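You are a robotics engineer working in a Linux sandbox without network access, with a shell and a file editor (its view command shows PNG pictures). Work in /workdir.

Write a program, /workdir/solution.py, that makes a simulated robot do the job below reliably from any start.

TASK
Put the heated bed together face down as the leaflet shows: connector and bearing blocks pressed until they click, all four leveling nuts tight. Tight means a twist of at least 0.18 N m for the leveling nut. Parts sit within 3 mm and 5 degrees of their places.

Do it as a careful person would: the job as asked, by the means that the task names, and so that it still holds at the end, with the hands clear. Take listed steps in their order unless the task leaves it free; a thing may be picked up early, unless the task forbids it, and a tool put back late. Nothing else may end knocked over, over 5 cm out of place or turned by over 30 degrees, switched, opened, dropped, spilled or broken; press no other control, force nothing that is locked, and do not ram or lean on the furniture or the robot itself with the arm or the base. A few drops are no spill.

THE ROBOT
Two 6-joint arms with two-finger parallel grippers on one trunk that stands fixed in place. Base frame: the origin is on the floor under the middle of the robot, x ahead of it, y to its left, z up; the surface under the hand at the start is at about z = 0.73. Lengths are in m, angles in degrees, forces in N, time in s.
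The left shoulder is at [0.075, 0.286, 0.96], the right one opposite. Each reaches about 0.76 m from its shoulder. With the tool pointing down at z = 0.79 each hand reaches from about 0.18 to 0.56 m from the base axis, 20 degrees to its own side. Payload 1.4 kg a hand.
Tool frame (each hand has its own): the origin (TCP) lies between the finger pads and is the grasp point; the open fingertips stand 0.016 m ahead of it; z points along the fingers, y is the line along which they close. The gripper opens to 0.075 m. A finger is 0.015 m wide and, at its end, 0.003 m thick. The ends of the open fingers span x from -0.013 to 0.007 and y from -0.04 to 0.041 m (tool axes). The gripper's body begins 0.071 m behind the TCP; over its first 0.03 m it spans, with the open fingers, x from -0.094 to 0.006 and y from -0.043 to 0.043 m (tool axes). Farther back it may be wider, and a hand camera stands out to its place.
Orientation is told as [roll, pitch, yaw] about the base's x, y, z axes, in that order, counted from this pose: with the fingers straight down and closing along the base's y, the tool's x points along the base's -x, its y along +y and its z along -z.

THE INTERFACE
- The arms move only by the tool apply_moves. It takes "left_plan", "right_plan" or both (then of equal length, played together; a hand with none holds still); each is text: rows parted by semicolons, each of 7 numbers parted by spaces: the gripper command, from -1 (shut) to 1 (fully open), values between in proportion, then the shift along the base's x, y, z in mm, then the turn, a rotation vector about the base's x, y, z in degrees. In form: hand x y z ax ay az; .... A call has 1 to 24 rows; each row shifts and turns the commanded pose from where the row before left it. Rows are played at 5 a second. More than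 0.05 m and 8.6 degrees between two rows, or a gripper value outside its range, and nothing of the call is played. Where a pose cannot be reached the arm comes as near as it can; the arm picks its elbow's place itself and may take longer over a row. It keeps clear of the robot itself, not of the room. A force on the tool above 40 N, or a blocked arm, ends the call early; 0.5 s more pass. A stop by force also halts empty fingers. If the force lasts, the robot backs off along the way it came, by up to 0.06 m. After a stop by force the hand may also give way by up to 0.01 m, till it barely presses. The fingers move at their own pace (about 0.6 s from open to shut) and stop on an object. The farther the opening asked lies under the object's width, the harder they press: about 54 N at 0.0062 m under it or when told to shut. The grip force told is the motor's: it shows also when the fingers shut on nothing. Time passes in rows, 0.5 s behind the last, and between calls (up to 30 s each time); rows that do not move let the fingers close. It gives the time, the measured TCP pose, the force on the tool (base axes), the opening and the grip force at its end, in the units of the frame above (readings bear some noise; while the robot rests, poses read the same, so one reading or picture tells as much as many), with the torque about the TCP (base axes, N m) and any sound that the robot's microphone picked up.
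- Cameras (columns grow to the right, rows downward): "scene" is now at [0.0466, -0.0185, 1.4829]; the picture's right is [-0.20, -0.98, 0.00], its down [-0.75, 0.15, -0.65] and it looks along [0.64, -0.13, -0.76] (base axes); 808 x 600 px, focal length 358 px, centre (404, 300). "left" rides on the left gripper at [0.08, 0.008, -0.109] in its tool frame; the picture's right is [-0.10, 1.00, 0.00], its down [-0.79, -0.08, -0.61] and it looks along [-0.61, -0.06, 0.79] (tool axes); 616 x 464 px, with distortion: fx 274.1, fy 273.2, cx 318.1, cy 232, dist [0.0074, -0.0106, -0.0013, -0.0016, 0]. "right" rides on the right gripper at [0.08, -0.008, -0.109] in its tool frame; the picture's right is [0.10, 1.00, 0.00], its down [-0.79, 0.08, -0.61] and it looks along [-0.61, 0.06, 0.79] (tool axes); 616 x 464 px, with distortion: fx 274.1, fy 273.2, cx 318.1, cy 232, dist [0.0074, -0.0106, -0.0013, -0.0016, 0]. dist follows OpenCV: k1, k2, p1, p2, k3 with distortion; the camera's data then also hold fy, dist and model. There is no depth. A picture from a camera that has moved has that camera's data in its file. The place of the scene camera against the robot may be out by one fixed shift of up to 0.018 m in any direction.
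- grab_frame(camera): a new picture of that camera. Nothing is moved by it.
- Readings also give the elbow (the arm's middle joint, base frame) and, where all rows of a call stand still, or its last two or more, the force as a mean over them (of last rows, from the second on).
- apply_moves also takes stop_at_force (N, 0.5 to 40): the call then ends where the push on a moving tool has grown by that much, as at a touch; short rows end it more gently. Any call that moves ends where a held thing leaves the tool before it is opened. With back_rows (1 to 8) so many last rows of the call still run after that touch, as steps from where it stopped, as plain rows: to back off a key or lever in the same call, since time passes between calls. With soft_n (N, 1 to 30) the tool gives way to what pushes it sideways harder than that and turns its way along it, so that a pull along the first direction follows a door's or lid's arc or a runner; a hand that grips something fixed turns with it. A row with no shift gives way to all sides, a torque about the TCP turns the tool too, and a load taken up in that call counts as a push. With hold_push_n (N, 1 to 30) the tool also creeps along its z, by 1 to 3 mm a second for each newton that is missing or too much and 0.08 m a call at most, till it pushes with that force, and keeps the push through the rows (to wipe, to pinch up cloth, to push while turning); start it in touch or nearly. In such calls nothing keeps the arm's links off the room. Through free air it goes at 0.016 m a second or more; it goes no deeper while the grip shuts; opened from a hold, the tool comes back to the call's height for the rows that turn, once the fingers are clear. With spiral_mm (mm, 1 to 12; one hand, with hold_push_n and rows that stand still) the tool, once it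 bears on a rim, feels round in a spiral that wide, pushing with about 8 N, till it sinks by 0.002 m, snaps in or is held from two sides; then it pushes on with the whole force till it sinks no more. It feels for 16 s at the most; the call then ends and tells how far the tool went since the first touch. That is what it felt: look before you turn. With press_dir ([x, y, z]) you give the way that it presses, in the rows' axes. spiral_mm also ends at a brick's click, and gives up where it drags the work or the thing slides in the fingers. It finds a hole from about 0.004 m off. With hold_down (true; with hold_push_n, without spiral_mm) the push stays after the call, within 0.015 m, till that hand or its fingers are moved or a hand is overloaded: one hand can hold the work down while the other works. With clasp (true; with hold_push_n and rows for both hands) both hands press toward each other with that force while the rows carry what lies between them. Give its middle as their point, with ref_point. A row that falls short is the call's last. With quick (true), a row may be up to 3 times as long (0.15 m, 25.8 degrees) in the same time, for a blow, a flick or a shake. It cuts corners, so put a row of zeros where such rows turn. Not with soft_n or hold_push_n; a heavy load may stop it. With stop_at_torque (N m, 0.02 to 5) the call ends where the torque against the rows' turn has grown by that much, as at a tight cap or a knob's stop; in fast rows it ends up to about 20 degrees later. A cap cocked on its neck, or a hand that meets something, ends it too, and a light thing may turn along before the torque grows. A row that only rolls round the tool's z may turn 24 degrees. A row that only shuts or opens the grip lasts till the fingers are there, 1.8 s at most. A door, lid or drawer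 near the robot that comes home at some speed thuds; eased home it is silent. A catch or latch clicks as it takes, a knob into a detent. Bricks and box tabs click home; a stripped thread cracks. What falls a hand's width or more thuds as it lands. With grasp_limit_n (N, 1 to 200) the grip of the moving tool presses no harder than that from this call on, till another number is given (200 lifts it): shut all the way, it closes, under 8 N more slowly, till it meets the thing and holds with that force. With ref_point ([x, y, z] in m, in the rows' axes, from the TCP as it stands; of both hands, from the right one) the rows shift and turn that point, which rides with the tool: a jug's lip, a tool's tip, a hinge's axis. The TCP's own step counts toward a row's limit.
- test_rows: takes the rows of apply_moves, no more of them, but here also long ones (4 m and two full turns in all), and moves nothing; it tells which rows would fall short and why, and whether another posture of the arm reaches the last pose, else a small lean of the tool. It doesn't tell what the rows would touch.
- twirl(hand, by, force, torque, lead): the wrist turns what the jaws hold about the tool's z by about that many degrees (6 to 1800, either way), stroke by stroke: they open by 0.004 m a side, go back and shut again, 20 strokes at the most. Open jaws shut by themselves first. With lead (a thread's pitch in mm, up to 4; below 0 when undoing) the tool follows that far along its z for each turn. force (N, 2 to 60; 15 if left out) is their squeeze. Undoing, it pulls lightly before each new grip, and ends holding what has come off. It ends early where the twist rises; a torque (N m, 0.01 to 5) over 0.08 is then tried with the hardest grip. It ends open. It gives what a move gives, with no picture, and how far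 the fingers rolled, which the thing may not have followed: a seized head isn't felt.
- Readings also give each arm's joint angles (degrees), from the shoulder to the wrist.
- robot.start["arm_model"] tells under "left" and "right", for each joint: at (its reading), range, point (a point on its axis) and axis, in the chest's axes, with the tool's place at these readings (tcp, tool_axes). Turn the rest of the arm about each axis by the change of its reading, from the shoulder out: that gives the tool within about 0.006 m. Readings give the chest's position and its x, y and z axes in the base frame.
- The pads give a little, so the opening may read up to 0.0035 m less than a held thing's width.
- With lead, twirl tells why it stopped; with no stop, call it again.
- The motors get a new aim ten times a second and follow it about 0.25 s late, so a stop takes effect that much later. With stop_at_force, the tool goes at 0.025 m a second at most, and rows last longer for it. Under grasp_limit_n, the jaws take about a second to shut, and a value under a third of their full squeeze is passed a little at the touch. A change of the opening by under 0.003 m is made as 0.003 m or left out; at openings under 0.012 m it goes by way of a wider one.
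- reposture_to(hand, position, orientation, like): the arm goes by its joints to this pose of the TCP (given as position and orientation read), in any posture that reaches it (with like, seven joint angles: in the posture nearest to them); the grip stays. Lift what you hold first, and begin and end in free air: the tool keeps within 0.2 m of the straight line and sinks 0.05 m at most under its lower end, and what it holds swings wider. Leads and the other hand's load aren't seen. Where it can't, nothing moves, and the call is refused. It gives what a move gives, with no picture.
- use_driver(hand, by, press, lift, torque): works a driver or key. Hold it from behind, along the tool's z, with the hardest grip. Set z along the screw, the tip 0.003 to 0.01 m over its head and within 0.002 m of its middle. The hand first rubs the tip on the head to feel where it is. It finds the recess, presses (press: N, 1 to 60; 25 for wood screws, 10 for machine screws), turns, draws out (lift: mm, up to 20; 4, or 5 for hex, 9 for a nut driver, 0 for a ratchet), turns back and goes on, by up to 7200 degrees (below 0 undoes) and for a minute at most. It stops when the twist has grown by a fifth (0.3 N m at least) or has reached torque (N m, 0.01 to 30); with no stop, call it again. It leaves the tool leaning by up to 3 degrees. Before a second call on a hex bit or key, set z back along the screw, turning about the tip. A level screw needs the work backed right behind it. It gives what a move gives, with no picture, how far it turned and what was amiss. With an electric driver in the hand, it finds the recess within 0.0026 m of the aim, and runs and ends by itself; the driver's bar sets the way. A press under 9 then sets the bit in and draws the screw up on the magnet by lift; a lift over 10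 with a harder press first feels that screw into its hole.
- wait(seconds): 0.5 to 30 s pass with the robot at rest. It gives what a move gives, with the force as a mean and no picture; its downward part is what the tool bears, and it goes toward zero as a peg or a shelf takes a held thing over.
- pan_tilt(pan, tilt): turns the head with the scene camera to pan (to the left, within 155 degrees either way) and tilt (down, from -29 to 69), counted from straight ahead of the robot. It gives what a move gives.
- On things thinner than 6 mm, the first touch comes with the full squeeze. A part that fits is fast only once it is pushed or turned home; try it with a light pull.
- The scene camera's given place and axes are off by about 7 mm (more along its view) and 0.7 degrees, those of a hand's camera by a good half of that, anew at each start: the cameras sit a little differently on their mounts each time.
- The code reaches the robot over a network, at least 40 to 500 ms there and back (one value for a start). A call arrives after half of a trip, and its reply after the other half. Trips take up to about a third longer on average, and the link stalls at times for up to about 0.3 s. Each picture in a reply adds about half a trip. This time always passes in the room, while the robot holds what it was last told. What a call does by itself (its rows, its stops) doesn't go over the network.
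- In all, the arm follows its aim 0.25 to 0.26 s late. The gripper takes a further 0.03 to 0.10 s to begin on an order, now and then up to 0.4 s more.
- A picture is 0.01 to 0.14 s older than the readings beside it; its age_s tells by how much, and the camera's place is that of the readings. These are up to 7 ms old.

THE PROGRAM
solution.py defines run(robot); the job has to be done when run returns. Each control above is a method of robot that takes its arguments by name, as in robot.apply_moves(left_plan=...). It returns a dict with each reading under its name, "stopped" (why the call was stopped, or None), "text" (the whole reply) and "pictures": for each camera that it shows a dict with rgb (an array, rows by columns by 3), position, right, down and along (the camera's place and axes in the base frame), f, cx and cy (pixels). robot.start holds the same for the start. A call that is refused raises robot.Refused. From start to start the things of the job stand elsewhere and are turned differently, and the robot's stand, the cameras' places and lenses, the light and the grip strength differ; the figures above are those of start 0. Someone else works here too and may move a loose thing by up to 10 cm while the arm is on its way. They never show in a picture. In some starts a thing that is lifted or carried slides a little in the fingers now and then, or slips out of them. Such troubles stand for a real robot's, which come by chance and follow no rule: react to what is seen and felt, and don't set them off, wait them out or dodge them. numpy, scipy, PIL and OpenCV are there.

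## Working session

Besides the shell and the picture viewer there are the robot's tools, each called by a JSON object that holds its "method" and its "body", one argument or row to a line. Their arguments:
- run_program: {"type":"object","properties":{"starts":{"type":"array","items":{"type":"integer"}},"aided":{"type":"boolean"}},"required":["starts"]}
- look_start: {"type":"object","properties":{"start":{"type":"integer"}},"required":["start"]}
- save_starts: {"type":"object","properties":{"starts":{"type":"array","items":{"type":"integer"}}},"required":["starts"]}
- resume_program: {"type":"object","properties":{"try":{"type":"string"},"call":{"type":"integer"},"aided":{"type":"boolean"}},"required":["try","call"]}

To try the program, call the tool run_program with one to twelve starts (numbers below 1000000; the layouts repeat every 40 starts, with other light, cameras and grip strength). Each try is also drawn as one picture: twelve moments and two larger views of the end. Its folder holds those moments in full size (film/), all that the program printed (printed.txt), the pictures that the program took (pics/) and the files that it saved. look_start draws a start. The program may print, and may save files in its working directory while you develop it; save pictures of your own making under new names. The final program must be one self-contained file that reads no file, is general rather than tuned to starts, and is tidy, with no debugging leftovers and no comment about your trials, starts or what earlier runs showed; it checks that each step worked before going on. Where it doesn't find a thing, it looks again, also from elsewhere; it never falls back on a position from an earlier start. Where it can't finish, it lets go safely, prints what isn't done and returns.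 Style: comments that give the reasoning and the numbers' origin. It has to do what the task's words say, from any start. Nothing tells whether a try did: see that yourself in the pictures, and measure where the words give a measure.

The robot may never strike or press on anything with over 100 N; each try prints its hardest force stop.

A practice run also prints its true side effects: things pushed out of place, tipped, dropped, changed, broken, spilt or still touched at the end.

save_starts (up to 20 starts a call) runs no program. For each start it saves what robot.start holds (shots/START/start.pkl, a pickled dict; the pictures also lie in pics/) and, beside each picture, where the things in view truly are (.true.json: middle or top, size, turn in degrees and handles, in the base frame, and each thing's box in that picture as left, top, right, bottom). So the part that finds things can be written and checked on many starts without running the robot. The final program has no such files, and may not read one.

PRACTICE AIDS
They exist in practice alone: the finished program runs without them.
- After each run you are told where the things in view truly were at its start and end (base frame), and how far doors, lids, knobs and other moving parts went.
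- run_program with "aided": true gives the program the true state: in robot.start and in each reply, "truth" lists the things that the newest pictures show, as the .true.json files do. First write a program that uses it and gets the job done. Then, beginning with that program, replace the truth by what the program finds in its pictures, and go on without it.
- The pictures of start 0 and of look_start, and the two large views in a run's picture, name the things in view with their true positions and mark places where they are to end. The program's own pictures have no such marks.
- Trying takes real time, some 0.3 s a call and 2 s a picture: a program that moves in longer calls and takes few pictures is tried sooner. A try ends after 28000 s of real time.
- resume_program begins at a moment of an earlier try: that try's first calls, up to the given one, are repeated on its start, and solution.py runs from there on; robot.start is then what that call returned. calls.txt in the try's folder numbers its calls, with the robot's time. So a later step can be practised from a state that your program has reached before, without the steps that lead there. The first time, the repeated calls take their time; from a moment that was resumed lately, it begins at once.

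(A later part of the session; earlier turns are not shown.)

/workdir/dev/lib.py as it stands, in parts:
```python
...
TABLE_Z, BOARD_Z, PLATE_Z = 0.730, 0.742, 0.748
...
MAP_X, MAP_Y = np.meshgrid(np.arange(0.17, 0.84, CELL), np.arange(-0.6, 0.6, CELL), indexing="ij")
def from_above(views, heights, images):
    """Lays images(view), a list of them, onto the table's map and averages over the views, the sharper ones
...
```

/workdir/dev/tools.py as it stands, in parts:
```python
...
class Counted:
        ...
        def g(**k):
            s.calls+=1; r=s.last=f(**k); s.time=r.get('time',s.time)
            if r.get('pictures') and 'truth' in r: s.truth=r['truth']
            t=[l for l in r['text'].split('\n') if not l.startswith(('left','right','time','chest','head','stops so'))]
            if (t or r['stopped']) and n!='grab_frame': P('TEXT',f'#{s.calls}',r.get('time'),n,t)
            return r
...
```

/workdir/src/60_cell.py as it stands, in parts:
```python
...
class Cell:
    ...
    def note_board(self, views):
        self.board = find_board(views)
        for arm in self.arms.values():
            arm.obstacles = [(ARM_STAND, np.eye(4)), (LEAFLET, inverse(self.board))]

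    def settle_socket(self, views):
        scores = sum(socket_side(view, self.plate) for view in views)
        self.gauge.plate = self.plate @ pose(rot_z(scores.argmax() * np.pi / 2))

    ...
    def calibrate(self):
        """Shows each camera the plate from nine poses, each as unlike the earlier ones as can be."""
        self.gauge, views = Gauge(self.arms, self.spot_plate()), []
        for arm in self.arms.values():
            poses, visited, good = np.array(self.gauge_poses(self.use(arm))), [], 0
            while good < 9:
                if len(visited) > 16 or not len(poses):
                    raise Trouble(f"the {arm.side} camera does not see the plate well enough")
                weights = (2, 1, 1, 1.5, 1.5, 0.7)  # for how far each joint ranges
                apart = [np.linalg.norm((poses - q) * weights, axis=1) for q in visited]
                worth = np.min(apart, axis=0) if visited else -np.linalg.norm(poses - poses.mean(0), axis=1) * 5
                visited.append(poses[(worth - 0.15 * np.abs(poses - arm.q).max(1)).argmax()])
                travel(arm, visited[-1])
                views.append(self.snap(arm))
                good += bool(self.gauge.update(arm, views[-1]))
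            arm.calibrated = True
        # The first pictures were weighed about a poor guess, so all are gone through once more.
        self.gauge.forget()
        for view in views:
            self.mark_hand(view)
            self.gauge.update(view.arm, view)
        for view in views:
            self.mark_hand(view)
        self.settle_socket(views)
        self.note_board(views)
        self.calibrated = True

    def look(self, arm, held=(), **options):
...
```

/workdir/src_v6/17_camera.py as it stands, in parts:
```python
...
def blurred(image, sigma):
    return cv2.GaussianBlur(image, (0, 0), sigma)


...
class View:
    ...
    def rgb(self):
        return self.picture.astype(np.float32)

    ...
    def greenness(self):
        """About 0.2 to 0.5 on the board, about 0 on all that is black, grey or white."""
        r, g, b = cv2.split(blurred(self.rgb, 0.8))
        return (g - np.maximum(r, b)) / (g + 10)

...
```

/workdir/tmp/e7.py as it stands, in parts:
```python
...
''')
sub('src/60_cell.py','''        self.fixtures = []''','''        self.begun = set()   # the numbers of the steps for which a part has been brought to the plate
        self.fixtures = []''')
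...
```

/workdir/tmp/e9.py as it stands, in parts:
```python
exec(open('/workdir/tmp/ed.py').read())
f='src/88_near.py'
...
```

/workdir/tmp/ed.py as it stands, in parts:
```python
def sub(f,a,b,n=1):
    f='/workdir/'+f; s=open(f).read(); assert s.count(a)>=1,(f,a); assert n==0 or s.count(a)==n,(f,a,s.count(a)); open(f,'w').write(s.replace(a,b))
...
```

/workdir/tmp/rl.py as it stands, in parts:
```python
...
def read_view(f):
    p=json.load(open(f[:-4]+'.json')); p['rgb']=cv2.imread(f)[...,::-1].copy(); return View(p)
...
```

```bash
cd /workdir; ls runs/035_start7 runs/035_start7/pics | head -50; cat runs/035_start7/log.txt | head -40
```

```text
runs/035_start7:
calls.txt
film
film.png
gauge.txt
glides.txt
log.txt
pics
printed.txt
pulses.txt
solution.py

runs/035_start7/pics:
000_left.json
000_left.png
000_right.json
000_right.png
000_scene.json
000_scene.png
005_scene.json
005_scene.png
008_left.json
008_left.png
010_left.json
010_left.png
014_left.json
014_left.png
016_left.json
016_left.png
019_left.json
019_left.png
023_left.json
023_left.png
025_left.json
025_left.png
028_left.json
028_left.png
030_left.json
030_left.png
034_right.json
034_right.png
037_right.json
037_right.png
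039_right.json
039_right.png
042_right.json
042_right.png
044_right.json
044_right.png
048_right.json
TROUBLE the work board is not to be seen 84.9 assemble calibrate note_board find_board
TROUBLE the work board is not to be seen 174.7 assemble calibrate note_board find_board
TROUBLE the work board is not to be seen 266.0 assemble calibrate note_board find_board
TROUBLE the work board is not to be seen 355.4 assemble calibrate note_board find_board
TROUBLE the work board is not to be seen 445.0 assemble calibrate note_board find_board
TROUBLE the work board is not to be seen 534.5 assemble calibrate note_board find_board
TROUBLE the work board is not to be seen 621.8 assemble calibrate note_board find_board
TROUBLE the work board is not to be seen 709.9 assemble calibrate note_board find_board
TROUBLE the work board is not to be seen 797.5 assemble calibrate note_board find_board
END 384 806.4 cpu 53.8
```

```bash
cd /workdir; cat src/17_camera.py | sed -n 1,110p; cat > tmp/b7.py <<'E'
exec(open('/workdir/tmp/rl.py').read())
fs=sorted(glob.glob('/workdir/runs/035_start7/pics/*.png'))
fs=[f for f in fs if not os.path.basename(f).startswith('000')][:19]
views=[read_view(f) for f in fs]
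ims=[]
for vs in (views[:1],views[1:10],views[10:19]):
    (g,r0,r1,r2),seen=from_above(vs,BOARD_Z,lambda v:[v.greenness(),v.rgb[...,0],v.rgb[...,1],v.rgb[...,2]])
    ims.append(np.hstack([np.dstack([r2,r1,r0]).clip(0,255),np.dstack([(g*800).clip(0,255)]*3)]))
    print(np.percentile(g[(MAP_X>.3)&(MAP_X<.5)&(abs(MAP_Y)<.3)],[10,25,50,75,90]).round(3))
cv2.imwrite('tmp/m.jpg',np.vstack(ims).astype(np.uint8))
E
OMP_NUM_THREADS=1 timeout 200 python3 -u tmp/b7.py
```

```text
# ---------------------------------------------------------------------------
# Pictures.
# ---------------------------------------------------------------------------

def sample(image, pixels, smooth=cv2.INTER_LINEAR):
    """The image's values at an array of pixels of any shape."""
    flat = np.asarray(pixels, np.float32).reshape(-1, 2)
    padded = np.resize(flat, (len(flat) // 1024 + 1, 1024, 2)) if len(flat) > 1024 else flat[None]
    if not len(flat):
        return np.zeros(np.shape(pixels)[:-1] + image.shape[2:], image.dtype)
    values = cv2.remap(image, padded, None, smooth, borderMode=cv2.BORDER_REPLICATE)
    return values.reshape((-1,) + image.shape[2:])[:len(flat)].reshape(np.shape(pixels)[:-1] + image.shape[2:])


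def blurred(image, sigma):
    return cv2.GaussianBlur(image, (0, 0), sigma)


def ramp(value, zero, one):
    return np.clip((value - zero) / (one - zero), 0, 1)


class View:
    """A picture, its lens, and the camera's pose (x right, y down, z along the view)."""

    def __init__(self, picture):
        self.picture = np.asarray(picture["rgb"], np.uint8)
        self.focal = np.array([picture["f"], picture.get("fy", picture["f"])])
        self.centre = np.array([picture["cx"], picture["cy"]]) - 0.5  # pixel 0 is centred on 0.5 there
        self.distortion = picture.get("dist", (0, 0, 0, 0, 0))
        u, _, v = np.linalg.svd(np.array([picture["right"], picture["down"], picture["along"]]).T)
        self.pose = pose(u @ v, picture["position"])
        self.free = np.zeros(self.picture.shape[:2], np.uint8)  # 1 where neither border nor finger is
        self.free[3:-3, 3:-3] = 1
        self.hand = None  # of a hand camera: the tool's pose in its axes

    @property
    @functools.lru_cache(3)  # keeping these for every picture would take a great deal of memory
    def rgb(self):
        return self.picture.astype(np.float32)

    @property
    def eye(self):
        return self.pose[:3, 3]

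    @property
    def tool(self):
        return self.pose @ self.hand

    def lens(self, local):
        """Pixels of points given in the camera's axes. Points far off to the side stay outside the picture."""
        depth = np.maximum(local[..., 2], 1e-4)
        x, y = np.clip(local[..., 0] / depth, -1.7, 1.7), np.clip(local[..., 1] / depth, -1.7, 1.7)
        k1, k2, p1, p2, k3 = self.distortion
        rr = x * x + y * y
        k = 1 + rr * (k1 + rr * (k2 + rr * k3))
        return np.stack([x * k + 2 * p1 * x * y + p2 * (rr + 2 * x * x),
                         y * k + 2 * p2 * x * y + p1 * (rr + 2 * y * y)], -1) * self.focal + self.centre

    def project(self, points):
        return self.lens((np.asarray(points) - self.eye) @ self.pose[:3, :3])

    def shows(self, pixels):
        return sample(self.free, pixels, cv2.INTER_NEAREST) > 0

    def pixel_size(self, point):
        return norm(point - self.eye) / self.focal[0]

    def cover(self, points, margin):
        """Marks the outline of a convex solid, with a margin in pixels, as hiding what is behind it."""
        hull = cv2.convexHull(self.project(points).round().astype(np.int32))
        cv2.fillConvexPoly(self.free, hull, 0)
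        cv2.polylines(self.free, [hull], True, 0, 2 * margin + 1)

    def greenness(self):
        """About 0.2 to 0.5 on the board, about 0 on all that is black, grey or white."""
        r, g, b = cv2.split(blurred(self.rgb, 0.8))
        return (g - np.maximum(r, b)) / (g + 10)

    @property
    @functools.lru_cache(3)
    def colours(self):
        """log(red / green), log(blue / green) and log(brightness), each less the board's own, which takes
        out the colour cast and the exposure. Grey comes to lie at 0.45, 0.22."""
        r, g, b = cv2.split(np.log(blurred(self.rgb, 0.7) + 5))
        channels, board = (r - g, b - g, np.maximum(np.maximum(r, g), b)), self.greenness() > 0.12
        if board.sum() < 500:
            return channels[0] + 0.45, channels[1] + 0.22, channels[2] - math.log(120)
        # The cutting mat is darker and less red than the board, hence a little above the median.
        return [c - np.float32(np.percentile(c[board][::7], share)) for c, share in zip(channels, (60, 55, 60))]

    def tint(self, kind, shade=0.0):
        """For each pixel, 0 to 1: how far it has this kind's colour. shade: what white counts that is in the shade."""
        red, blue, light = self.colours
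        if kind is RELIEF:
            return ramp(blue - 0.3 * red, 0.3, 0.6)
        if kind is SHORT_SPACER:
            return ramp(red, 0.85, 1.3) * ramp(blue + 0.15 * red, -0.2, 0.1)
        if kind is TALL_SPACER:
            return ramp(red, 0.45, 0.75) * ramp(blue + 0.15 * red, -0.08, -0.35)
        if kind is BLOCK:
            return ramp(blue - 0.15 * red, -0.1, -0.22) * ramp(red, 0.35, 0.15)
        grey = ramp(red, 0.15, 0.32) * ramp(red, 1.0, 0.75) * ramp(blue, 0.6, 0.42)
        if kind is NUT:
            return grey * ramp(light, 0.25, -0.25)
        if kind is CARRIAGE:
            return grey * ramp(light, -0.6, -0.3)
        return grey * ramp(blue, -0.05, 0.08) * np.maximum(ramp(light, 0.0, 0.4), shade * ramp(light, -1.2, -0.8))
[-0.   0.1  0.1  0.2  0.2]
[-0.   0.   0.1  0.1  0.1]
[-0.1 -0.   0.1  0.1  0.1]
```

View /workdir/tmp/m.jpg

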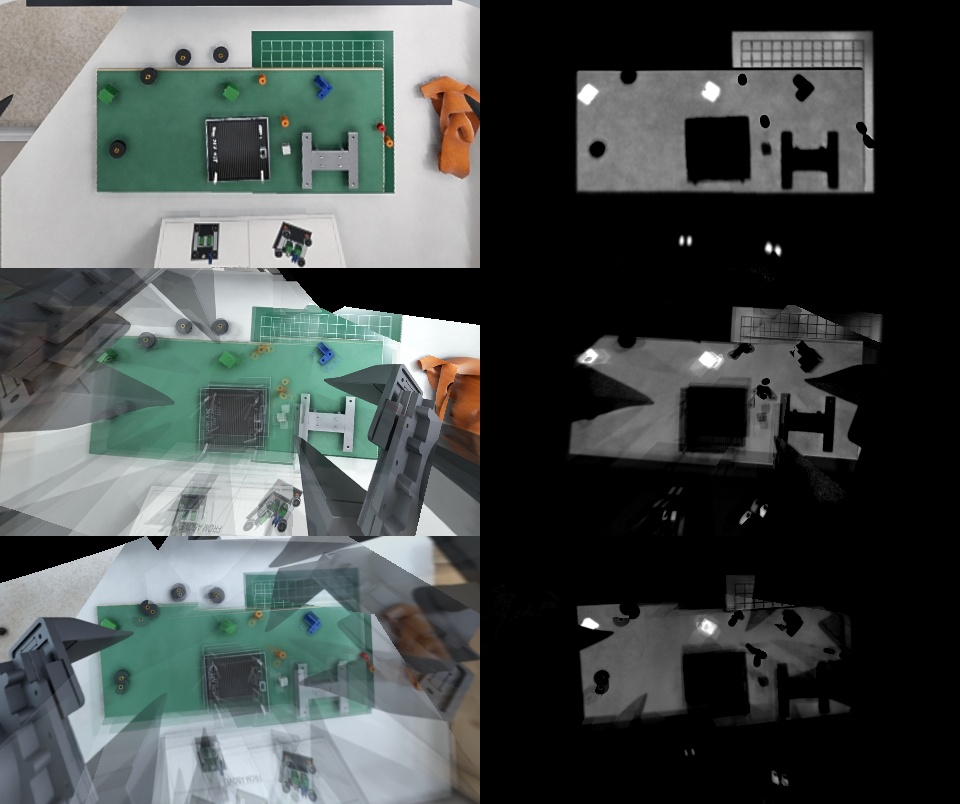

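```bash
cd /workdir; grep -n "greenness" src/*.py; cat src/30_plate.py | sed -n 1,250p
```

```text
src/17_camera.py:77:    def greenness(self):
src/17_camera.py:88:        channels, board = (r - g, b - g, np.maximum(np.maximum(r, g), b)), self.greenness() > 0.12
src/30_plate.py:21:    green, value = view.greenness(), view.rgb.max(2)
src/40_finding.py:43:    (green,), _ = from_above(views, BOARD_Z, lambda view: [ramp(view.greenness(), 0.05, 0.15)])


# ---------------------------------------------------------------------------
# The plate as a gauge. Its bright rim is a square of known size, so each picture
# of it tells where the camera is. A Kalman filter learns from that both where the
# plate lies and by how much each arm's readings are off.
# ---------------------------------------------------------------------------

RIM_HALF = 74 * MM  # to the middle of the bright line, which is 2 mm wide
RIM_OUT = np.repeat([rot_z(k * np.pi / 2)[:, 0] for k in range(4)], 48, axis=0)
RIM_ALONG = np.cross(UP, RIM_OUT)
RIM = RIM_OUT * RIM_HALF + RIM_ALONG * np.tile(np.linspace(-70, 70, 48), 4)[:, None] * MM
INSIDE, OUTSIDE = (RIM - 5 * MM * RIM_OUT)[2::4], (RIM + 7 * MM * RIM_OUT - 6 * MM * UP)[2::4]
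# What the arm's model leaves unexplained in a camera's pose.
POSE_NOISE = np.diag([(0.2 * MM) ** 2] * 3 + [rad(0.08) ** 2] * 3)


def plate_contrast(view, poses, sigma, counted=slice(None)):
    """For poses of the plate in the camera's axes: how far it is colourless inside and board or table outside,
    at the counted ones of the OUTSIDE points."""
    green, value = view.greenness(), view.rgb.max(2)
    board = ramp(green, 0.05, 0.15)
    level = np.median(value[green > 0.15]) if (green > 0.15).any() else 100.0
    ground = blurred(np.maximum(board, ramp(value / level, 1.0, 1.3)).astype(np.float32), sigma)
    points = np.vstack([INSIDE[counted], OUTSIDE[counted]])
    pixels = view.lens(apply_all(poses, points))
    (inner, outer), seen = np.hsplit(sample(ground, pixels), 2), np.hsplit(view.shows(pixels), 2)
    return ((outer - inner) * (seen[0] & seen[1])).sum(1) / len(OUTSIDE)


def search_plate(view):
    """The plate's pose, but for quarter turns, from a picture of the whole table; and how clearly it shows."""
    def best(xs, ys, turns):
        poses = np.array([pose(rot_z(turn), (x, y, PLATE_Z)) for turn in turns for x in xs for y in ys])
        scores = plate_contrast(view, inverse(view.pose) @ poses, 1.5)
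        return poses[scores.argmax()], scores.max()

    T, _ = best(np.arange(0.25, 0.78, 0.01), np.arange(-0.4, 0.4, 0.01), rad(np.arange(0, 90, 10)))
    near = np.arange(-5, 6) * 2 * MM
    return best(T[0, 3] + near, T[1, 3] + near, heading(T) + rad(np.arange(-8, 9, 2)))


def socket_side(view, T):
    """A score for each quarter turn of T: the white lettering lies opposite the white socket."""
    x, y = np.meshgrid(np.arange(-28, 28.1, 1.0), np.arange(50, 66, 1.0))
    strip = np.stack([x, y, 0 * x], -1).reshape(-1, 3) * MM
    ends = np.abs(strip[:, 0]) > 18 * MM
    white, scores = view.rgb.min(2), []
    for k in range(4):
        turned = T @ pose(rot_z(k * np.pi / 2))
        socket = sample(white, view.project(apply(turned, strip + 6 * MM * UP)))
        letters = sample(white, view.project(apply(turned, -strip)))
        scores.append(socket[~ends].mean() - socket[ends].mean() + letters[ends].mean())
    return np.array(scores)


def rim_points(view, T, reach, hidden):
    """Looks for the bright line within reach (pixels) of where T puts it: model points, pixels, normals."""
    pixels = view.lens(apply(T, RIM))
    normals = unit(view.lens(apply(T, RIM + MM * RIM_ALONG)) - pixels) @ [[0, -1], [1, 0]]
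    across = ((view.lens(apply(T, RIM + MM * RIM_OUT)) - pixels) * normals).sum(1)
    normals *= np.sign(across)[:, None]
    s = np.arange(-reach - 7, reach + 7.01, 0.25)
    profiles = sample(view.rgb[..., ::2].min(2), pixels[:, None] + normals[:, None] * s[:, None], cv2.INTER_CUBIC)
    slope = np.gradient(cv2.GaussianBlur(profiles, (9, 1), 1.5), axis=1)
    half = np.round(np.clip(np.abs(across), 0.9, 5) * 4).astype(int)[:, None]
    middles, rows = np.flatnonzero(np.abs(s) <= reach), np.arange(len(RIM))[:, None]
    strength = np.minimum(slope[rows, middles - half], -1.5 * slope[rows, middles + half])
    middle, offset = middles[strength.argmax(1)][:, None], 0
    for sign in (1, -1):  # the line's middle lies halfway between its rising and its falling flank
        window = middle - sign * half + np.arange(-3, 4)
        peak = window[rows, (sign * slope[rows, window]).argmax(1)[:, None]]
        a, b, c = (sign * slope[rows, peak + np.arange(-1, 2)]).T
        offset += (s[peak[:, 0]] + 0.25 * np.clip(0.5 * (a - c) / np.minimum(a - 2 * b + c, -1e-6), -1, 1)) / 2
    visible = view.shows(pixels) & ~hidden
    found = visible & (strength.max(1) > 1)
    return RIM[found], (pixels + normals * offset[:, None])[found], normals[found], visible.sum()


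def fit_pose(expected, doubt, step, groups, sigma, rounds=3):
    """Robust Gauss-Newton for the small motion of a thing from its expected pose, with covariance doubt.
    groups: (view, camera from outer axes, model points, pixels, normals). Gives motion, covariance, residuals."""
    prior = np.linalg.inv(doubt)
    for _ in range(rounds):
        T, rows, gaps = moved(expected, step), [], []
        for view, into, points, pixels, normals in groups:
            arms = points @ T[:3, :3].T
            local = apply(into, arms + T[:3, 3])
            gaps.append(((view.lens(local) - pixels) * normals).sum(1))
            n = normals * view.focal / local[:, 2:]
            pull = np.c_[n, -(n * local[:, :2]).sum(1) / local[:, 2]] @ into[:3, :3]
            rows.append(np.hstack([pull, np.cross(arms, pull)]))
        J, gaps = np.vstack(rows), np.concatenate(gaps)
        weights = (0.7 * sigma * (1 + (gaps / sigma) ** 2)) ** -2
        covariance = np.linalg.inv(J.T @ (J * weights[:, None]) + prior)
        step = step - covariance @ (J.T @ (weights * gaps) + prior @ step)
    return step, covariance, gaps


def covered(points, eye, covers):
    """Which points lie behind one of the covers, which are (shape, pose). All is in the plate's axes."""
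    hidden = np.zeros(len(points), bool)
    for shape, place in covers:
        hidden |= shape.hides(apply(inverse(place), points), apply(inverse(place), eye), 1.5 * MM)
    return hidden


def rim_hidden(T, covers):
    """The rim points that are covered or that the camera sees at under 15 degrees, where they glare.
    T: the plate in the camera's axes."""
    eye = inverse(T)[:3, 3]
    return covered(RIM, eye, covers) | (unit(eye - RIM)[:, 2] < math.sin(rad(15)))


class PlateFit:
    """Finds the plate in a picture, as a motion from its expected pose in the camera's axes. A carriage that is in
    place hides much of the rim but is as good a gauge itself; carriage is its pose on the plate, or None."""

    def __init__(self, view, expected, covers, carriage):
        self.view, self.expected, self.covers, self.carriage = view, expected, covers, carriage
        self.sight = carriage is not None and Sight(view, CARRIAGE, [c for c in covers if c[0] is not CARRIAGE.shape])

    @contextlib.contextmanager
    def posed(self, step):
        """For the while, the picture's pose is one in the plate's axes."""
        before, self.view.pose = self.view.pose, inverse(moved(self.expected, step))
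        yield
        self.view.pose = before

    def carriage_match(self, poses, sigma):
        """For poses of the plate: how well the carriage's edges run along edges in the picture, blurred by sigma."""
        with self.posed(np.zeros(6)):
            points, _, normals, _ = (a[::2] for a in self.sight.edges(self.carriage))
        # Directions are doubled, so that an edge counts the same from either side.
        slopes = self.sight.slopes[0] + 1j * self.sight.slopes[1]
        edges = (slopes ** 2).sum(2) / ((np.abs(slopes) ** 2).sum(2) + 40)
        pixels = self.view.lens(apply_all(poses, apply(self.carriage, points)))
        found = sample(blurred(np.dstack([edges.real, edges.imag]), sigma), pixels) @ (1, 1j)
        return ((found / (normals @ (1, 1j)) ** 2).real * self.view.shows(pixels)).sum(1) / (len(points) + 10)

    def draw(self, doubt):
        """Where the plate is too uncertain to look for a thin line: draws poses, and narrows down on the best."""
        random, step, spread = np.random.default_rng(0), np.zeros(6), doubt
        counted = ~covered(OUTSIDE, inverse(self.expected)[:3, 3], self.covers)
        for sigma in (8, 6, 4, 3, 2, 2):
            steps = step + random.normal(size=(1000, 6)) @ np.linalg.cholesky(spread * 2).T
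            poses = np.array([moved(self.expected, s) for s in steps])
            scores = plate_contrast(self.view, poses, sigma, counted)
            if self.sight:
                scores += sigma / 2 * self.carriage_match(poses, sigma)
            elite = steps[np.argsort(0.002 * (steps @ np.linalg.inv(doubt) * steps).sum(1) - scores)[:25]]
            step, spread = elite.mean(0), np.cov(elite.T) + 0.02 * spread
        return step

    def fit(self, doubt, step, widest):
        """Fits the edges, beginning at that motion and looking that many pixels far. Gives the motion, its
        covariance, and the numbers of edge points that agree and that should be visible."""
        view, expected = self.view, self.expected
        hidden = rim_hidden(moved(expected, step), self.covers)
        for reach, sigma in ((widest, 0.4 * widest), (0.6 * widest, 0.2 * widest), (3, 0.7), (2, 0.35)):
            *found, visible = rim_points(view, moved(expected, step), reach, hidden)
            groups = [(view, np.eye(4), *found)]
            if self.sight:  # its edges are less sharp, so every second point will do
                with self.posed(step):
                    points, pixels, normals = (a[::2] for a in self.sight.edge_points(self.carriage, reach)[2:])
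                groups.append((view, np.eye(4), apply(self.carriage, points), pixels, normals))
                visible += len(points)
            step, covariance, gaps = fit_pose(expected, doubt, step, groups, sigma)
        agree = np.abs(gaps) < np.where(np.arange(len(gaps)) < len(found[0]), 0.5, 0.8)
        return step, covariance, agree.sum(), visible


class Gauge:
    """The filter. Its state: the errors of the left arm, of the right arm, and the plate's x, y and turn."""

    def __init__(self, arms, plate):
        self.arms, self.plate = arms, plate
        self.forget()

    def forget(self):
        self.covariance = np.diag(np.r_[ARM_DOUBT, ARM_DOUBT, 0, 0, 0] ** 2)
        self.loosen(12 * MM, rad(3))

    @staticmethod
    def push(shift, turn):
        return np.diag(np.r_[np.zeros(60), shift, shift, turn] ** 2)

    def loosen(self, shift, turn):
        """The plate may have been moved by about that much."""
        self.covariance = self.covariance + self.push(shift, turn)

    def update(self, arm, view, covers=(), carriage=None, strained=False, at_plate=False):
        """Learns from a hand camera's picture and sets the picture's pose. Gives the number of edge points that
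        were used: 0 if too few are in view, None if the plate is not where it should be.
        strained: the arm bears on something and is bent, so only the picture's pose is set.
        at_plate: the work is at the plate, which may therefore have been pushed."""
        def seen_from_camera(change):
            plate = moved(self.plate, np.array([change[-3], change[-2], 0, 0, 0, change[-1]]))
            return inverse(arm.camera(view.state, arm.errors + change[:30])) @ plate

        expected = seen_from_camera(np.zeros(33))
        view.pose = self.plate @ inverse(expected)
        in_view = (view.shows(view.lens(apply(expected, RIM))) & ~rim_hidden(expected, covers)).sum()
        if carriage is not None:
            in_view += view.shows(view.lens(apply(expected @ carriage, CARRIAGE.shape.points))).sum() // 5
        if in_view < 30 or norm(expected[:3, 3]) > 0.5:
            return 0
        first = 30 * SIDES.index(arm.side)
        C = np.zeros((6, 63))
        C[:, np.r_[first:first + 30, 60:63]] = np.transpose(
            [difference(seen_from_camera(change), expected) for change in np.eye(33) * 1e-6]) / 1e-6
        lever = np.eye(6)  # the camera's own small turns show as shifts of the plate
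        lever[:3, 3:] = np.cross(expected[:3, 3] - (0, 0, 0.13), np.eye(3))
        noise = lever @ POSE_NOISE @ lever.T * (60 if strained else 1)

        # Where the picture does not fit well, two more stories are tried, each at a price in edge points: the swing
        # joint, which no weight loads, has coasted across its play; or the plate has been pushed.
        stories, best = [(0, self.covariance, np.zeros(6))], (np.inf,)
        plate = PlateFit(view, expected, covers, carriage)
        if arm.calibrated and not strained:
            stories.append((5, self.covariance, -C[:, first] * arm.errors[PLAY][0]))
        if at_plate:
            stories.append((7, self.covariance + self.push(5 * MM, rad(4)), np.zeros(6)))
        for price, prior, coast in stories:
            doubt = C @ prior @ C.T + noise + 2 * np.outer(coast, coast)
            blur = math.sqrt(np.trace(doubt[:3, :3])) * view.focal[0] / norm(expected[:3, 3])  # in pixels
            for drawn in (False, True)[:1 + (blur > 5)]:
                if best[0] > price + 8:
                    start = plate.draw(doubt) if drawn else np.zeros(6)
                    step, left, agree, visible = plate.fit(doubt, start, np.clip(4 * blur, 4, 10))
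                    surprise = step @ np.linalg.solve(doubt, step)
                    P(arm.side, arm.reply['time'], 'S' * strained, carriage is not None, in_view, agree, visible, 'blur', blur, 'chi', surprise, mmdeg(step), price, 'drawn' * drawn, file='gauge')  #D
                    # Two of the four sides agree with any slide along them, so a jump has to have more.
                    share = 0.62 if max(norm(step[:3]) / (4 * MM), norm(step[3:]) / rad(3)) > 1 else 0.5
                    if agree >= max(share * visible, 15) and surprise < 90:
                        cost = price + surprise / 3 + max(in_view, visible) - agree
                        best = min(best, (cost, prior, coast, doubt, step, left, agree), key=lambda b: b[0])
        if not np.isfinite(best[0]):
            return None
        _, prior, coast, doubt, step, left, agree = best
        if not strained:
            gain = prior @ C.T @ np.linalg.inv(doubt)
            change, covariance, slack = gain @ step, prior - gain @ (doubt - left) @ gain.T, view.state[2]
            self.covariance = (covariance + covariance.T) / 2
            for i, side in enumerate(SIDES):
                self.arms[side].errors += change[30 * i:30 * i + 30]
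            slack[0] = np.clip(slack[0] + 2 * coast @ np.linalg.solve(doubt, step), -1, 1)
            self.plate = moved(self.plate, np.array([change[-3], change[-2], 0, 0, 0, change[-1]]))
        view.pose = self.plate @ inverse(moved(expected, step))
        return agree
```

```bash
cd /workdir; cat > tmp/b8.py <<'E'
exec(open('/workdir/tmp/rl.py').read())
np.set_printoptions(precision=2,suppress=True)
import re
seen={}
for d in sorted(glob.glob('runs/0[23]*_start*')):
    n=int(d.split('start')[1])
    fs=sorted(glob.glob(d+'/pics/*.png'),key=lambda f:int(os.path.basename(f).split('_')[0]))
    if len(fs)>25 and any('scene' in f for f in fs[3:6]): seen[n]=fs[3:22]
for n,fs in sorted(seen.items()):
    out=f'{n:3d}'
    for cam in ('scene','left','right'):
        rows=[]
        for f in [f for f in fs if cam in f][:5]:
            im=cv2.GaussianBlur(cv2.imread(f)[...,::-1].astype(np.float32),(0,0),1)[::4,::4].reshape(-1,3)
            L=np.log(im+5); a,b=L[:,1]-L[:,0],L[:,1]-L[:,2]
            board=(a>0.25)&(b>-0.05)&(im[:,1]>50); white=(im.min(1)>np.percentile(im.min(1),85))&(im.max(1)<252)&(a<.2)
            g=(im[:,1]-np.maximum(im[:,0],im[:,2]))/(im[:,1]+10)
            if board.sum()>100 and white.sum()>50: rows.append([np.median(a[board]),np.median(b[board]),np.median(g[board]),np.median(im[board,1])/100,np.median(a[white]),np.median(b[white])])
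        out+=' | '+(' '.join(f'{x:5.2f}' for x in np.median(rows,0)) if rows else '')
    print(out)
E
OMP_NUM_THREADS=1 timeout 400 python3 -u tmp/b8.py
```

```text
  1 |  0.52  0.18  0.16  1.15  0.03 -0.01 |  0.50  0.16  0.14  1.33  0.03 -0.01 |  0.48  0.19  0.16  1.17  0.01  0.00
  2 |  0.49  0.20  0.18  0.98 -0.01 -0.00 |  0.47  0.21  0.18  0.95 -0.01  0.02 |  0.48  0.19  0.17  0.98  0.00  0.00
  4 |  0.46  0.22  0.19  1.15 -0.00 -0.00 |  0.48  0.20  0.17  1.21  0.04 -0.02 |  0.31  0.29  0.24  1.12 -0.13  0.08
  5 |  0.45  0.25  0.21  1.12 -0.01  0.03 |  0.43  0.22  0.19  1.37 -0.01  0.01 |  0.44  0.23  0.20  1.12 -0.01  0.02
  6 |  0.48  0.29  0.24  1.10  0.01  0.04 |  0.45  0.27  0.23  1.24  0.01  0.02 |  0.45  0.29  0.24  1.26 -0.00  0.04
  7 |  0.48  0.17  0.15  1.08 -0.01 -0.00 |  0.48  0.15  0.13  1.46  0.02  0.00 |  0.52  0.11  0.10  1.29  0.05 -0.04
  8 |  0.47  0.27  0.23  1.17 -0.00  0.03 |  0.44  0.24  0.21  1.41 -0.01  0.02 |  0.46  0.28  0.23  1.21  0.01  0.05
  9 |  0.48  0.24  0.21  1.07  0.01  0.01 |  0.42  0.24  0.20  1.08 -0.03  0.02 |  0.44  0.27  0.22  0.97 -0.02  0.05
 10 |  0.44  0.25  0.21  1.10 -0.03  0.03 |  0.43  0.22  0.19  1.25 -0.01  0.02 |  0.39  0.26  0.22  1.35 -0.05  0.05
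 11 |  0.35  0.38  0.28  1.64 -0.04  0.08 |  0.34  0.35  0.27  1.48 -0.04  0.08 |  0.35  0.34  0.28  1.55 -0.03  0.05
 12 |  0.51  0.26  0.22  0.97  0.02  0.02 |  0.44  0.28  0.24  1.31 -0.01  0.05 |  0.44  0.27  0.22  1.20 -0.02  0.03
 13 |  0.40  0.25  0.21  1.15 -0.07  0.05 |  0.44  0.19  0.17  1.41 -0.01  0.00 |  0.44  0.22  0.19  1.25 -0.03  0.03
 14 |  0.48  0.24  0.20  1.02  0.00  0.01 |  0.43  0.21  0.18  1.36 -0.01  0.00 |  0.43  0.23  0.20  1.24 -0.01  0.02
 16 |  0.45  0.27  0.23  1.03 -0.01  0.03 |  0.43  0.25  0.21  1.35 -0.01  0.03 |  0.41  0.26  0.22  1.05 -0.03  0.03
 17 |  0.50  0.23  0.20  1.18  0.01  0.01 |  0.48  0.23  0.20  1.27  0.01  0.02 |  0.50  0.23  0.19  1.19  0.02  0.02
 18 |  0.45  0.23  0.20  1.13  0.00  0.01 |  0.43  0.19  0.16  1.37  0.02 -0.01 |  0.42  0.22  0.19  1.25 -0.00  0.02
 19 |  0.41  0.31  0.25  0.96 -0.03  0.03 |  0.38  0.29  0.24  1.14 -0.03  0.05 |  0.35  0.34  0.27  1.11 -0.07  0.08
 20 |  0.51  0.22  0.19  0.96  0.01  0.01 |  0.53  0.18  0.16  1.20  0.06 -0.02 |  0.47  0.22  0.19  1.29 -0.00  0.03
 21 |  0.42  0.27  0.22  0.93 -0.05  0.03 |  0.47  0.23  0.20  1.33  0.02  0.01 |  0.44  0.23  0.19  1.02 -0.00  0.01
 22 |  0.48  0.19  0.17  1.00 -0.01  0.01 |  0.48  0.17  0.15  1.09  0.01 -0.00 |  0.52  0.15  0.13  1.10  0.05 -0.03
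 24 |  0.41  0.22  0.19  1.21 -0.02 -0.00 |  0.40  0.24  0.21  1.32 -0.02  0.01 |  0.38  0.24  0.21  1.42 -0.02  0.02
 25 |  0.55  0.22  0.18  0.89  0.04 -0.01 |  0.47  0.23  0.20  1.10 -0.00  0.02 |  0.48  0.25  0.21  1.04  0.00  0.02
 28 |  0.39  0.32  0.26  0.81 -0.06  0.06 |  0.40  0.26  0.22  1.10 -0.03  0.03 |  0.39  0.28  0.23  1.02 -0.03  0.04
 30 |  0.42  0.26  0.22  1.17 -0.01  0.03 |  0.38  0.24  0.21  1.69 -0.01  0.02 |  0.36  0.27  0.23  1.11 -0.06  0.05
 33 |  0.49  0.21  0.18  1.33  0.03 -0.01 |  0.41  0.20  0.18  1.44 -0.00 -0.00 |  0.41  0.23  0.20  1.40 -0.02  0.02
 39 |  0.48  0.27  0.22  1.00  0.01  0.02 |  0.44  0.24  0.21  1.18  0.00  0.03 |  0.42  0.29  0.24  1.24 -0.00  0.05
```

```bash
cd /workdir; cat > tmp/e8.py <<'E'
exec(open('/workdir/tmp/ed.py').read())
sub('src/17_camera.py','''        """About 0.2 to 0.5 on the board, about 0 on all that is black, grey or white."""
        r, g, b = cv2.split(blurred(self.rgb, 0.8))
        return (g - np.maximum(r, b)) / (g + 10)
''','''        """About 0.2 on the board, 0 or less on all that is not green. A colour cast trades red against blue,
        so it is their sum that counts."""
        r, g, b = cv2.split(np.log(blurred(self.rgb, 0.8) + 10))
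        return np.minimum((2 * g - r - b) / 3, np.minimum(g - r, g - b + 0.1))
''')
sub('src/60_cell.py','''        self.settle_socket(views)
        self.note_board(views)
''','''        self.settle_socket(views)
        with contextlib.suppress(Trouble):  # else the board stays where the scene camera has seen it
            self.note_board(views)
''')
E
cat tmp/ed.py; python3 tmp/e8.py; OMP_NUM_THREADS=1 timeout 200 python3 -u tmp/b7.py; cat src/80_fitting.py
```

```text
def sub(f,a,b,n=1):
    f='/workdir/'+f; s=open(f).read(); assert s.count(a)>=1,(f,a); assert n==0 or s.count(a)==n,(f,a,s.count(a)); open(f,'w').write(s.replace(a,b))
def cut(f,a,b,new):
    f='/workdir/'+f; s=open(f).read(); assert s.count(a)==1,(f,a,s.count(a)); i=s.index(a); j=s.index(b,i+1) if b else len(s); open(f,'w').write(s[:i]+new+s[j:])
[-0.   0.1  0.2  0.2  0.2]
[0.  0.1 0.2 0.2 0.2]
[0.  0.  0.2 0.2 0.2]


# ---------------------------------------------------------------------------
# Putting a part on. The holes are at most half a mm wider than their pegs, and
# cameras and pulses are good to about one; the pegs' round tips and a search
# make up the rest.
# ---------------------------------------------------------------------------

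# Where to try, in steps along and across the camera's line of sight. A single picture tells least along it.
SEARCH = [(0, 0), (0, 0), (1, 0), (-1, 0), (0.5, 0.8), (0.5, -0.8), (-0.5, 0.8), (-0.5, -0.8), (2, 0), (-2, 0), (0, 0)]


def off_seat(hold, seat, **options):
    """Looks how far the part, which bears on the assembly, is from its seat."""
    hold.cell.gauge.loosen(0.4 * MM, rad(0.2))
    at = difference(hold.look(strained=True, at_plate=True, **options), hold.cell.plate @ seat)
    P('  at', sighted(hold, at), 'read', sighted(hold, difference(hold.pose, hold.cell.plate @ seat))[:3], hold.arm.reading('force'))  #D
    return at


def line_up(hold, entry, within):
    """Brings the part to where the shoulder alone lowers it to the entry, a pose on the plate, by turns looking
    and pulsing. within: the allowed miss across (mm), in lean and in turn (degrees). Gives how high it hangs."""
    cell, arm, within = hold.cell, hold.arm, np.r_[within[0] * MM, rad(within[1:])]
    short = (cell.plate @ entry)[2, 3] + 5 * MM - hold.pose[2, 3]
    if short > 2 * MM:
        hold.lift(short)
    if arm.adrift:
        arm.anchor(arm.q)
    for attempt in range(7):
        hold.look(slid=not attempt, at_plate=True)
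        if hold.view.on_plate is None and attempt > 2:
            raise Trouble("the bed plate is no longer where it was")
        target = cell.plate @ entry
        tool = hold.tool_for(target)
        if not attempt and not hold.suits(tool, Terrain(cell.things())):
            raise Trouble(f"the {hold.kind.name} has shifted too far in the fingers")
        shoulder, gap = arm.levers(hold.point)[:, 1], difference(target, hold.pose)
        miss = shoulder * gap[2] / shoulder[2] - gap
        # After three rounds, anything will do from where the search still has a chance.
        allowed, sunken = (1.3 * within, 0) if attempt < 3 else (within + np.r_[2 * MM, rad([2, 1.5])], 2.5 * MM)
        near = np.array([norm(miss[:2]), norm(miss[3:5]), abs(miss[5])]) < allowed
        if near.all() and -8 * MM < gap[2] < sunken and hold.view.on_plate is not None:
            P('  try', hold.arm.reply['time'], 'looks', attempt + 1, 'miss', sighted(hold, miss), 'height', -gap[2] * 1e3)  #D
            return -gap[2]
        if attempt in (0, 1, 3, 4) and (not near[1] or norm(gap[:3]) > 25 * MM):
            # A glide strays by up to a centimetre, so it keeps well above the pegs.
            if -gap[2] < 10 * MM:
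                hold.lift(gap[2] + 14 * MM)
            straight(arm, hold.tool_for(moved(target, shoulder * 14 * MM / shoulder[2])), 5 * MM)
        arm.aim(tool, hold.point, within, (1.5 * MM, 6 * MM), 7)
    raise Trouble(f"the hand does not get the {hold.kind.name} over its place")


def start_on(hold, seat, entry, deep, pitch, within, twist=0):
    """Lowers the part here and there over its seat, and yields each time that it has gone on. All in mm and degrees.
    entry: how high over its seat it meets the peg. deep: how far it has sunk from there once it has found the way.
    pitch: the step of the search. within: as in line_up. twist: of the wobble."""
    arm, entry, deep = hold.arm, entry * MM, deep * MM
    along = hold.cell.plate[:3, :3].T @ unit((hold.pose - arm.camera())[:3, 3] * (1, 1, 0))
    for i, (ahead, aside) in enumerate(np.array(SEARCH) * pitch * MM):
        height = line_up(hold, shifted(seat, ahead * along + aside * np.cross(UP, along) + entry * UP), within)
        command = arm.lower(height + deep + 7 * MM, hold.point)  # presses with 3 to 5 N
        for size in rad([1.2, 2.5]):
            if hold.pose[2, 3] > (hold.cell.plate @ seat)[2, 3] + entry - deep - 2 * MM:
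                arm.wobble(command, size, rad(twist) + size / 2)
        if hold.snapped:
            yield
        at = off_seat(hold, seat)[:3]
        slide = hold.misjudged(at, (0.8, 0.8, np.inf))  # supposing that it is on the peg
        if norm(at[:2]) < 5 * MM and at[2] + slide[2] < entry - deep:
            hold.correct(slide)
            yield
        elif norm(at[:2]) < 5 * MM and i == 0 and at[2] > entry - 0.7 * deep:
            hold.correct(hold.misjudged(at - entry * UP, (np.inf, np.inf, 1)))
    raise Trouble(f"the {hold.kind.name} does not go on")


def slide_home(hold, seat):
    """Down the stud, 12 mm at a time, and at last 3 mm more than is left, which presses with about 2 N."""
    height = hold.part.pose[2, 3] - (hold.cell.plate @ seat)[2, 3]
    while height > 14 * MM:
        hold.lift(-12 * MM)
        height = min(off_seat(hold, seat, slid=True)[2], height - 6 * MM)
    hold.lift(-height - 3 * MM)


def press(arm, point):
    """Bears straight down at a point of the tool, harder and harder until something is heard. Beyond some 28 N the
    robot soon takes the arm for blocked and eases off, so the last two pushes are only brief ones."""
    start, earlier = arm.q, len(arm.sounds)
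    for force in (10, 16, 22, 28, 34, 41):
        command = start + arm.strain(-force * UP, point)
        going = arm.play([start + arm.strain((3 - force) * UP, point), command, command])
        P('  press', force, going, arm.reading('force'), deg(arm.q - start), arm.sounds[earlier:])  #D
        if arm.sounds[earlier:] or (not going and "blocked" not in arm.reply["stopped"]):
            break
    if going:
        arm.play([arm.q + share * (command - arm.q) for share in (0.6, 0.3, 0)])


def press_in(hold):
    if not hold.snapped:
        press(hold.arm, hold.point)
    return hold.snapped


# The studs' round tips end 31 mm over the plate and bear from about 29.5 mm; the relief's pin and the socket are
# 7 mm high, the carriage's pins 6 mm.

def fit_relief(hold, seat):
    """Onto the stud, then turned about that until the second hole meets its pin."""
    next(start_on(hold, seat, 29.5, 5, 1.6, (0.6, 2, 1.5)))
    next(start_on(hold, seat, 7, 3, 0, (3, 3, 1.2), 3))
    slide_home(hold, seat)


def fit_spacer(hold, seat):
    next(start_on(hold, seat, 29.5 - seat[2, 3] / MM, 5, 1.6, (0.6, 2, 30)))
    slide_home(hold, seat)


def fit_carriage(hold, seat):
    next(start_on(hold, seat, 12, 4, 1.2, (0.6, 1.5, 0.5)))
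    slide_home(hold, seat)


def fit_block(hold, seat):
    hold.arm.set_opening(0, HARDEST)
    for _ in start_on(hold, seat, 6, 2, 1, (0.5, 1.5, 1.5), 1):
        if press_in(hold):
            return
        off_seat(hold, seat, slid=True)


def fit_connector(hold, seat):
    """The plug (16 x 9) has 0.4 mm to spare in the socket and no chamfer, so set down flat it only rests on the rim.
    Tipped, one corner dips 1 mm into the opening from anywhere within 3 mm. That corner is drawn into the
    socket's, where the plug sinks; then it is set upright and pressed."""
    cell, arm, tries = hold.cell, hold.arm, []
    arm.set_opening(0, HARDEST)
    terrain = Terrain(cell.things())
    for corner in np.array([(x, y, 0) for x in (-1, 1) for y in (-1, 1)]):
        tipped = pose(rot(rad([-9 * corner[1], 6 * corner[0], 0])), (corner * (5.2, 1.7, 0) + 6 * UP) * MM)
        entry = seat @ tipped @ pose(p=-corner * (8, 4.5, 0) * MM)
        tool = hold.tool_for(cell.plate @ entry)
        if hold.suits(shifted(tool, -4 * MM * UP), terrain):
            tries.append((min(posture_costs(arm, tool[None])[0], 99), entry, seat[:3, :3] @ unit(corner)))
    for _, entry, towards in sorted(tries, key=lambda t: t[0])[:3] * 2:
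        arm.lower(line_up(hold, entry, (0.9, 2, 1)) + 4 * MM, hold.point)
        touching, start = off_seat(hold, seat)[2], arm.q
        for side, down in ((2.5, 2), (4.5, 2.5), (3.5, 7)):  # N; the plate begins to slide at about 5 N
            arm.wobble(start + arm.strain(side * cell.plate[:3, :3] @ towards - down * UP, hold.point), 0, rad(2))
            off_seat(hold, seat)  #D
        at = off_seat(hold, seat, slid=True)
        if at[2] < max(touching - 2 * MM, 4 * MM) and norm(at[:2]) < 4 * MM:
            upright = [moved(arm.tool() @ pose(p=hold.point), -t * at * (0, 0, 0, 1, 1, 0)) for t in eased(6)]
            down = arm.spring(-6 * UP, hold.point)
            arm.glide([arm.reach(T @ pose(p=-hold.point)) + down for T in upright])
            off_seat(hold, seat, slid=True)  #D
            if press_in(hold):
                return
    raise Trouble("the connector does not go in")


def seated(kind, seat):
    """The entry for a part that has just been put on."""
    part = Part(kind, seat)
    part.raised = START_HEIGHTS.get(kind, 0.0)
    return part


def put_on(hold, seat, fit):
    """Carries the part to its seat on the plate, fits it and lets go. Gives its entry among the mounted."""
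    cell = hold.cell
    pegs = max(seat[2, 3] + 7 * MM, 31 * MM * (hold.kind is not CONNECTOR))
    hold.travel(hold.tool_for(shifted(cell.plate @ seat, (pegs - seat[2, 3] + 17 * MM) * UP)))
    part = seated(hold.kind, seat)
    try:
        fit(hold, seat)
    except Trouble:
        if not hold.snapped:
            raise
    if hold.snapped:
        part.raised, part.tight = 0.0, True
    cell.mounted.append(part)
    hold.let_go()
    cell.gauge.loosen(1 * MM, rad(0.5))
    return part


def press_home(cell, part):
    """Presses a connector or block that may be sitting loose in its place, with the shut fingertips."""
    def top():
        return apply(cell.plate @ part.pose, part.kind.shape.corners[:, 2].max() * UP)

    terrain, arm = Terrain(cell.things()), cell.use(cell.nearer_arm(top()))
    axes = [tool_axes(bearing(arm, top()) + a, b) for a in rad(range(-90, 91, 15)) for b in rad(range(0, 31, 6))]
    tools = np.array([pose(R, top() + 4 * MM * UP - R @ TIPS) for R in axes])
    R = axes[(posture_costs(arm, tools) + 9 * (terrain.room(tools, 0) < 2 * MM)).argmin()]
    arm.set_opening(0, HARDEST)
    travel(arm, arm.reach(pose(R, top() + 18 * MM * UP - R @ TIPS)), exact=True)
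    if cell.look(arm, at_plate=True).on_plate is None:
        raise Trouble("the bed plate is no longer where it was")
    T = pose(R, top() - R @ TIPS)
    arm.aim(T, TIPS, (1.2 * MM, rad(3), rad(10)), (4 * MM, 9 * MM))
    arm.lower(3 * MM - arm.gap(T, TIPS)[2], TIPS)
    press(arm, TIPS)
    rise(arm, 35 * MM)
    part.raised, part.tight = 0.0, True


def in_place(cell, part, views=()):
    """Whether a mounted part shows at its seat, within the 3 mm and 5 degrees of the task, in one of these
    pictures or else in one of two more."""
    views, kind = list(views), part.kind
    for i in range(len(views) + 2):
        if i == len(views):
            centre = apply(cell.plate, part.centre)
            views.append(cell.look_at(cell.nearer_arm(centre), centre, views))
        seat = shifted(cell.plate @ part.pose, part.raised * UP)
        sight = Sight(views[i], kind, cell.assembly(but=part))
        T, score = refine([sight], seat, spread((0.5, 0.5, 2), (1.5, 1.5, 2)), reaches=(5, 4, 3, 2, 1.5))
        off = difference(T, seat)
        P('  in place?', kind.name, score, mmdeg(off), views[i].on_plate, truth_gap(cell, Part(kind, seat))); shot(views[i], kind, T, f'in {score:.2f}')  #D
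        if views[i].on_plate is not None and score > FITS:
            if norm(off[:3]) < 2.5 * MM and norm(off[3:6 if kind.period else 5]) < rad(4):
                return True
    if all(view.on_plate is None for view in views[-2:]):
        raise Trouble("the bed plate is no longer where it was")
    return False
```

```bash
cd /workdir; cat lg.sh; grep -n "=====" runs/035_start2/log.txt | cut -c1-200
```

```text
#!/bin/bash
grep -v "^   look\|^spots\|^examine\|^  take\|^  shut" /workdir/runs/$1/log.txt | cut -c1-${2:-200}
22:===== aside bearing block 2.08 right [ 460.  -197.2  753.4] [322.5 -12.5 730. ]
35:===== 312.6 strain relief  cost 7.13 right from [378.   61.6 739.7] 22.45 to [ 310.  -161.2  730. ] 0.0 tilts 19.47 6.0 [22.  15.8 19.4] 16.9 [ 36.  29. 127.  26.   9.  84.]
43:===== 373.4 strain relief final cost 2.87 right from [ 310.5 -143.9  735.4] 0.78 to [ 431.  -244.1  748. ] 0.0 tilts 24.76 24.0 [22.  28.5 20.3] 16.9 [ 12.  24. 131.   4.   0.  -3.]
63:===== 182.5 connector  cost 9.8 left from [482.1 125.8 747.2] 89.89 to [432.5 279.  742.5] 6.0 tilts 41.89 42.0 [ -0.  -12.5  23. ] 18.0 [ 19.  57.  91.  52. -39.  65.]
71:===== 464.9 connector  cost 3.54 left from [430.7 279.5 751.6] 0.18 to [ 332.5 -102.5  730. ] 0.0 tilts 18.14 18.0 [-1.9  0.  20.7] 12.0 [-56.  54.  80.  32.  -3.  -3.]
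79:===== 512.0 connector final cost 1.58 right from [ 330.9 -100.8  739.1] 0.13 to [ 418.1 -185.2  746. ] 0.0 tilts 0.13 0.0 [ 0.   0.  26.5] 18.0 [15. 44. 93. 45.  3. -8.]
103:===== 564.0 short spacer final cost 2.71 right from [345.  233.2 736. ] 0.23 to [ 430.6 -244.1  753. ] 0.0 tilts 30.11 30.0 [-6.7  0.  19.2] 16.0 [ 12.  26. 129.   3. -15. -30.]
118:===== 604.2 tall spacer final cost 1.45 right from [511.8  60.6 750.3] 0.21 to [ 416. -135.  748.] 0.0 tilts 23.85 24.0 [-3.7  0.  20.2] 16.0 [ 24.  31. 120.   8.   1.  -1.]
133:===== 647.9 tall spacer final cost 1.89 right from [454.5 175.5 751.2] 0.21 to [ 525.3 -121.5  748. ] 0.0 tilts 35.95 36.0 [-5.3  0.  19.3] 16.0 [ 20.  42. 105.   0.   3.   3.]
148:===== 689.8 tall spacer final cost 1.31 right from [348.3 167.  737.9] 0.15 to [ 539.5 -230.5  748. ] 0.0 tilts 24.15 24.0 [-3.7  0.  20.2] 16.0 [ 6. 46. 92. 22.  8. 16.]
164:===== 503.2 carriage final cost 4.44 left from [612.5 169.9 755.3] 0.12 to [ 477.8 -183.8  766. ] 0.0 tilts 35.92 36.0 [-55.  -47.3  10.3] 22.0 [-56.  69.  46.  50.  30.  59.]
187:===== 742.1 bearing block final cost 1.78 right from [ 613.2 -247.7  753. ] 2.28 to [ 481.3 -205.2  768. ] 0.0 tilts 19.36 18.0 [-2.8  0.  22.6] 32.0 [10. 43. 89. 50. 20. 88.]
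323:===== 1293.7 bearing block final cost 1.78 right from [ 606.5 -246.3  753.9] 0.2 to [ 481.9 -204.8  768. ] 0.0 tilts 17.94 18.0 [-2.8  0.  22.6] 32.0 [ 13.  45.  86.  54. -15. -95.]
341:===== 1349.3 bearing block final cost 1.1 right from [322.4 -12.3 742.3] 0.63 to [ 476.7 -159.9  768. ] 0.0 tilts 18.29 18.0 [-0.  -2.8 22.6] 26.0 [18. 39. 97. 29. -1. -9.]
358:===== 1400.2 leveling nut final cost 1.55 right from [ 370.  -225.1  735.4] 0.56 to [ 432.4 -243.8  773. ] 0.0 tilts 17.86 18.0 [-3.6  0.  20.4] 38.0 [  7.  27. 117.  21.   2.   1.]
```

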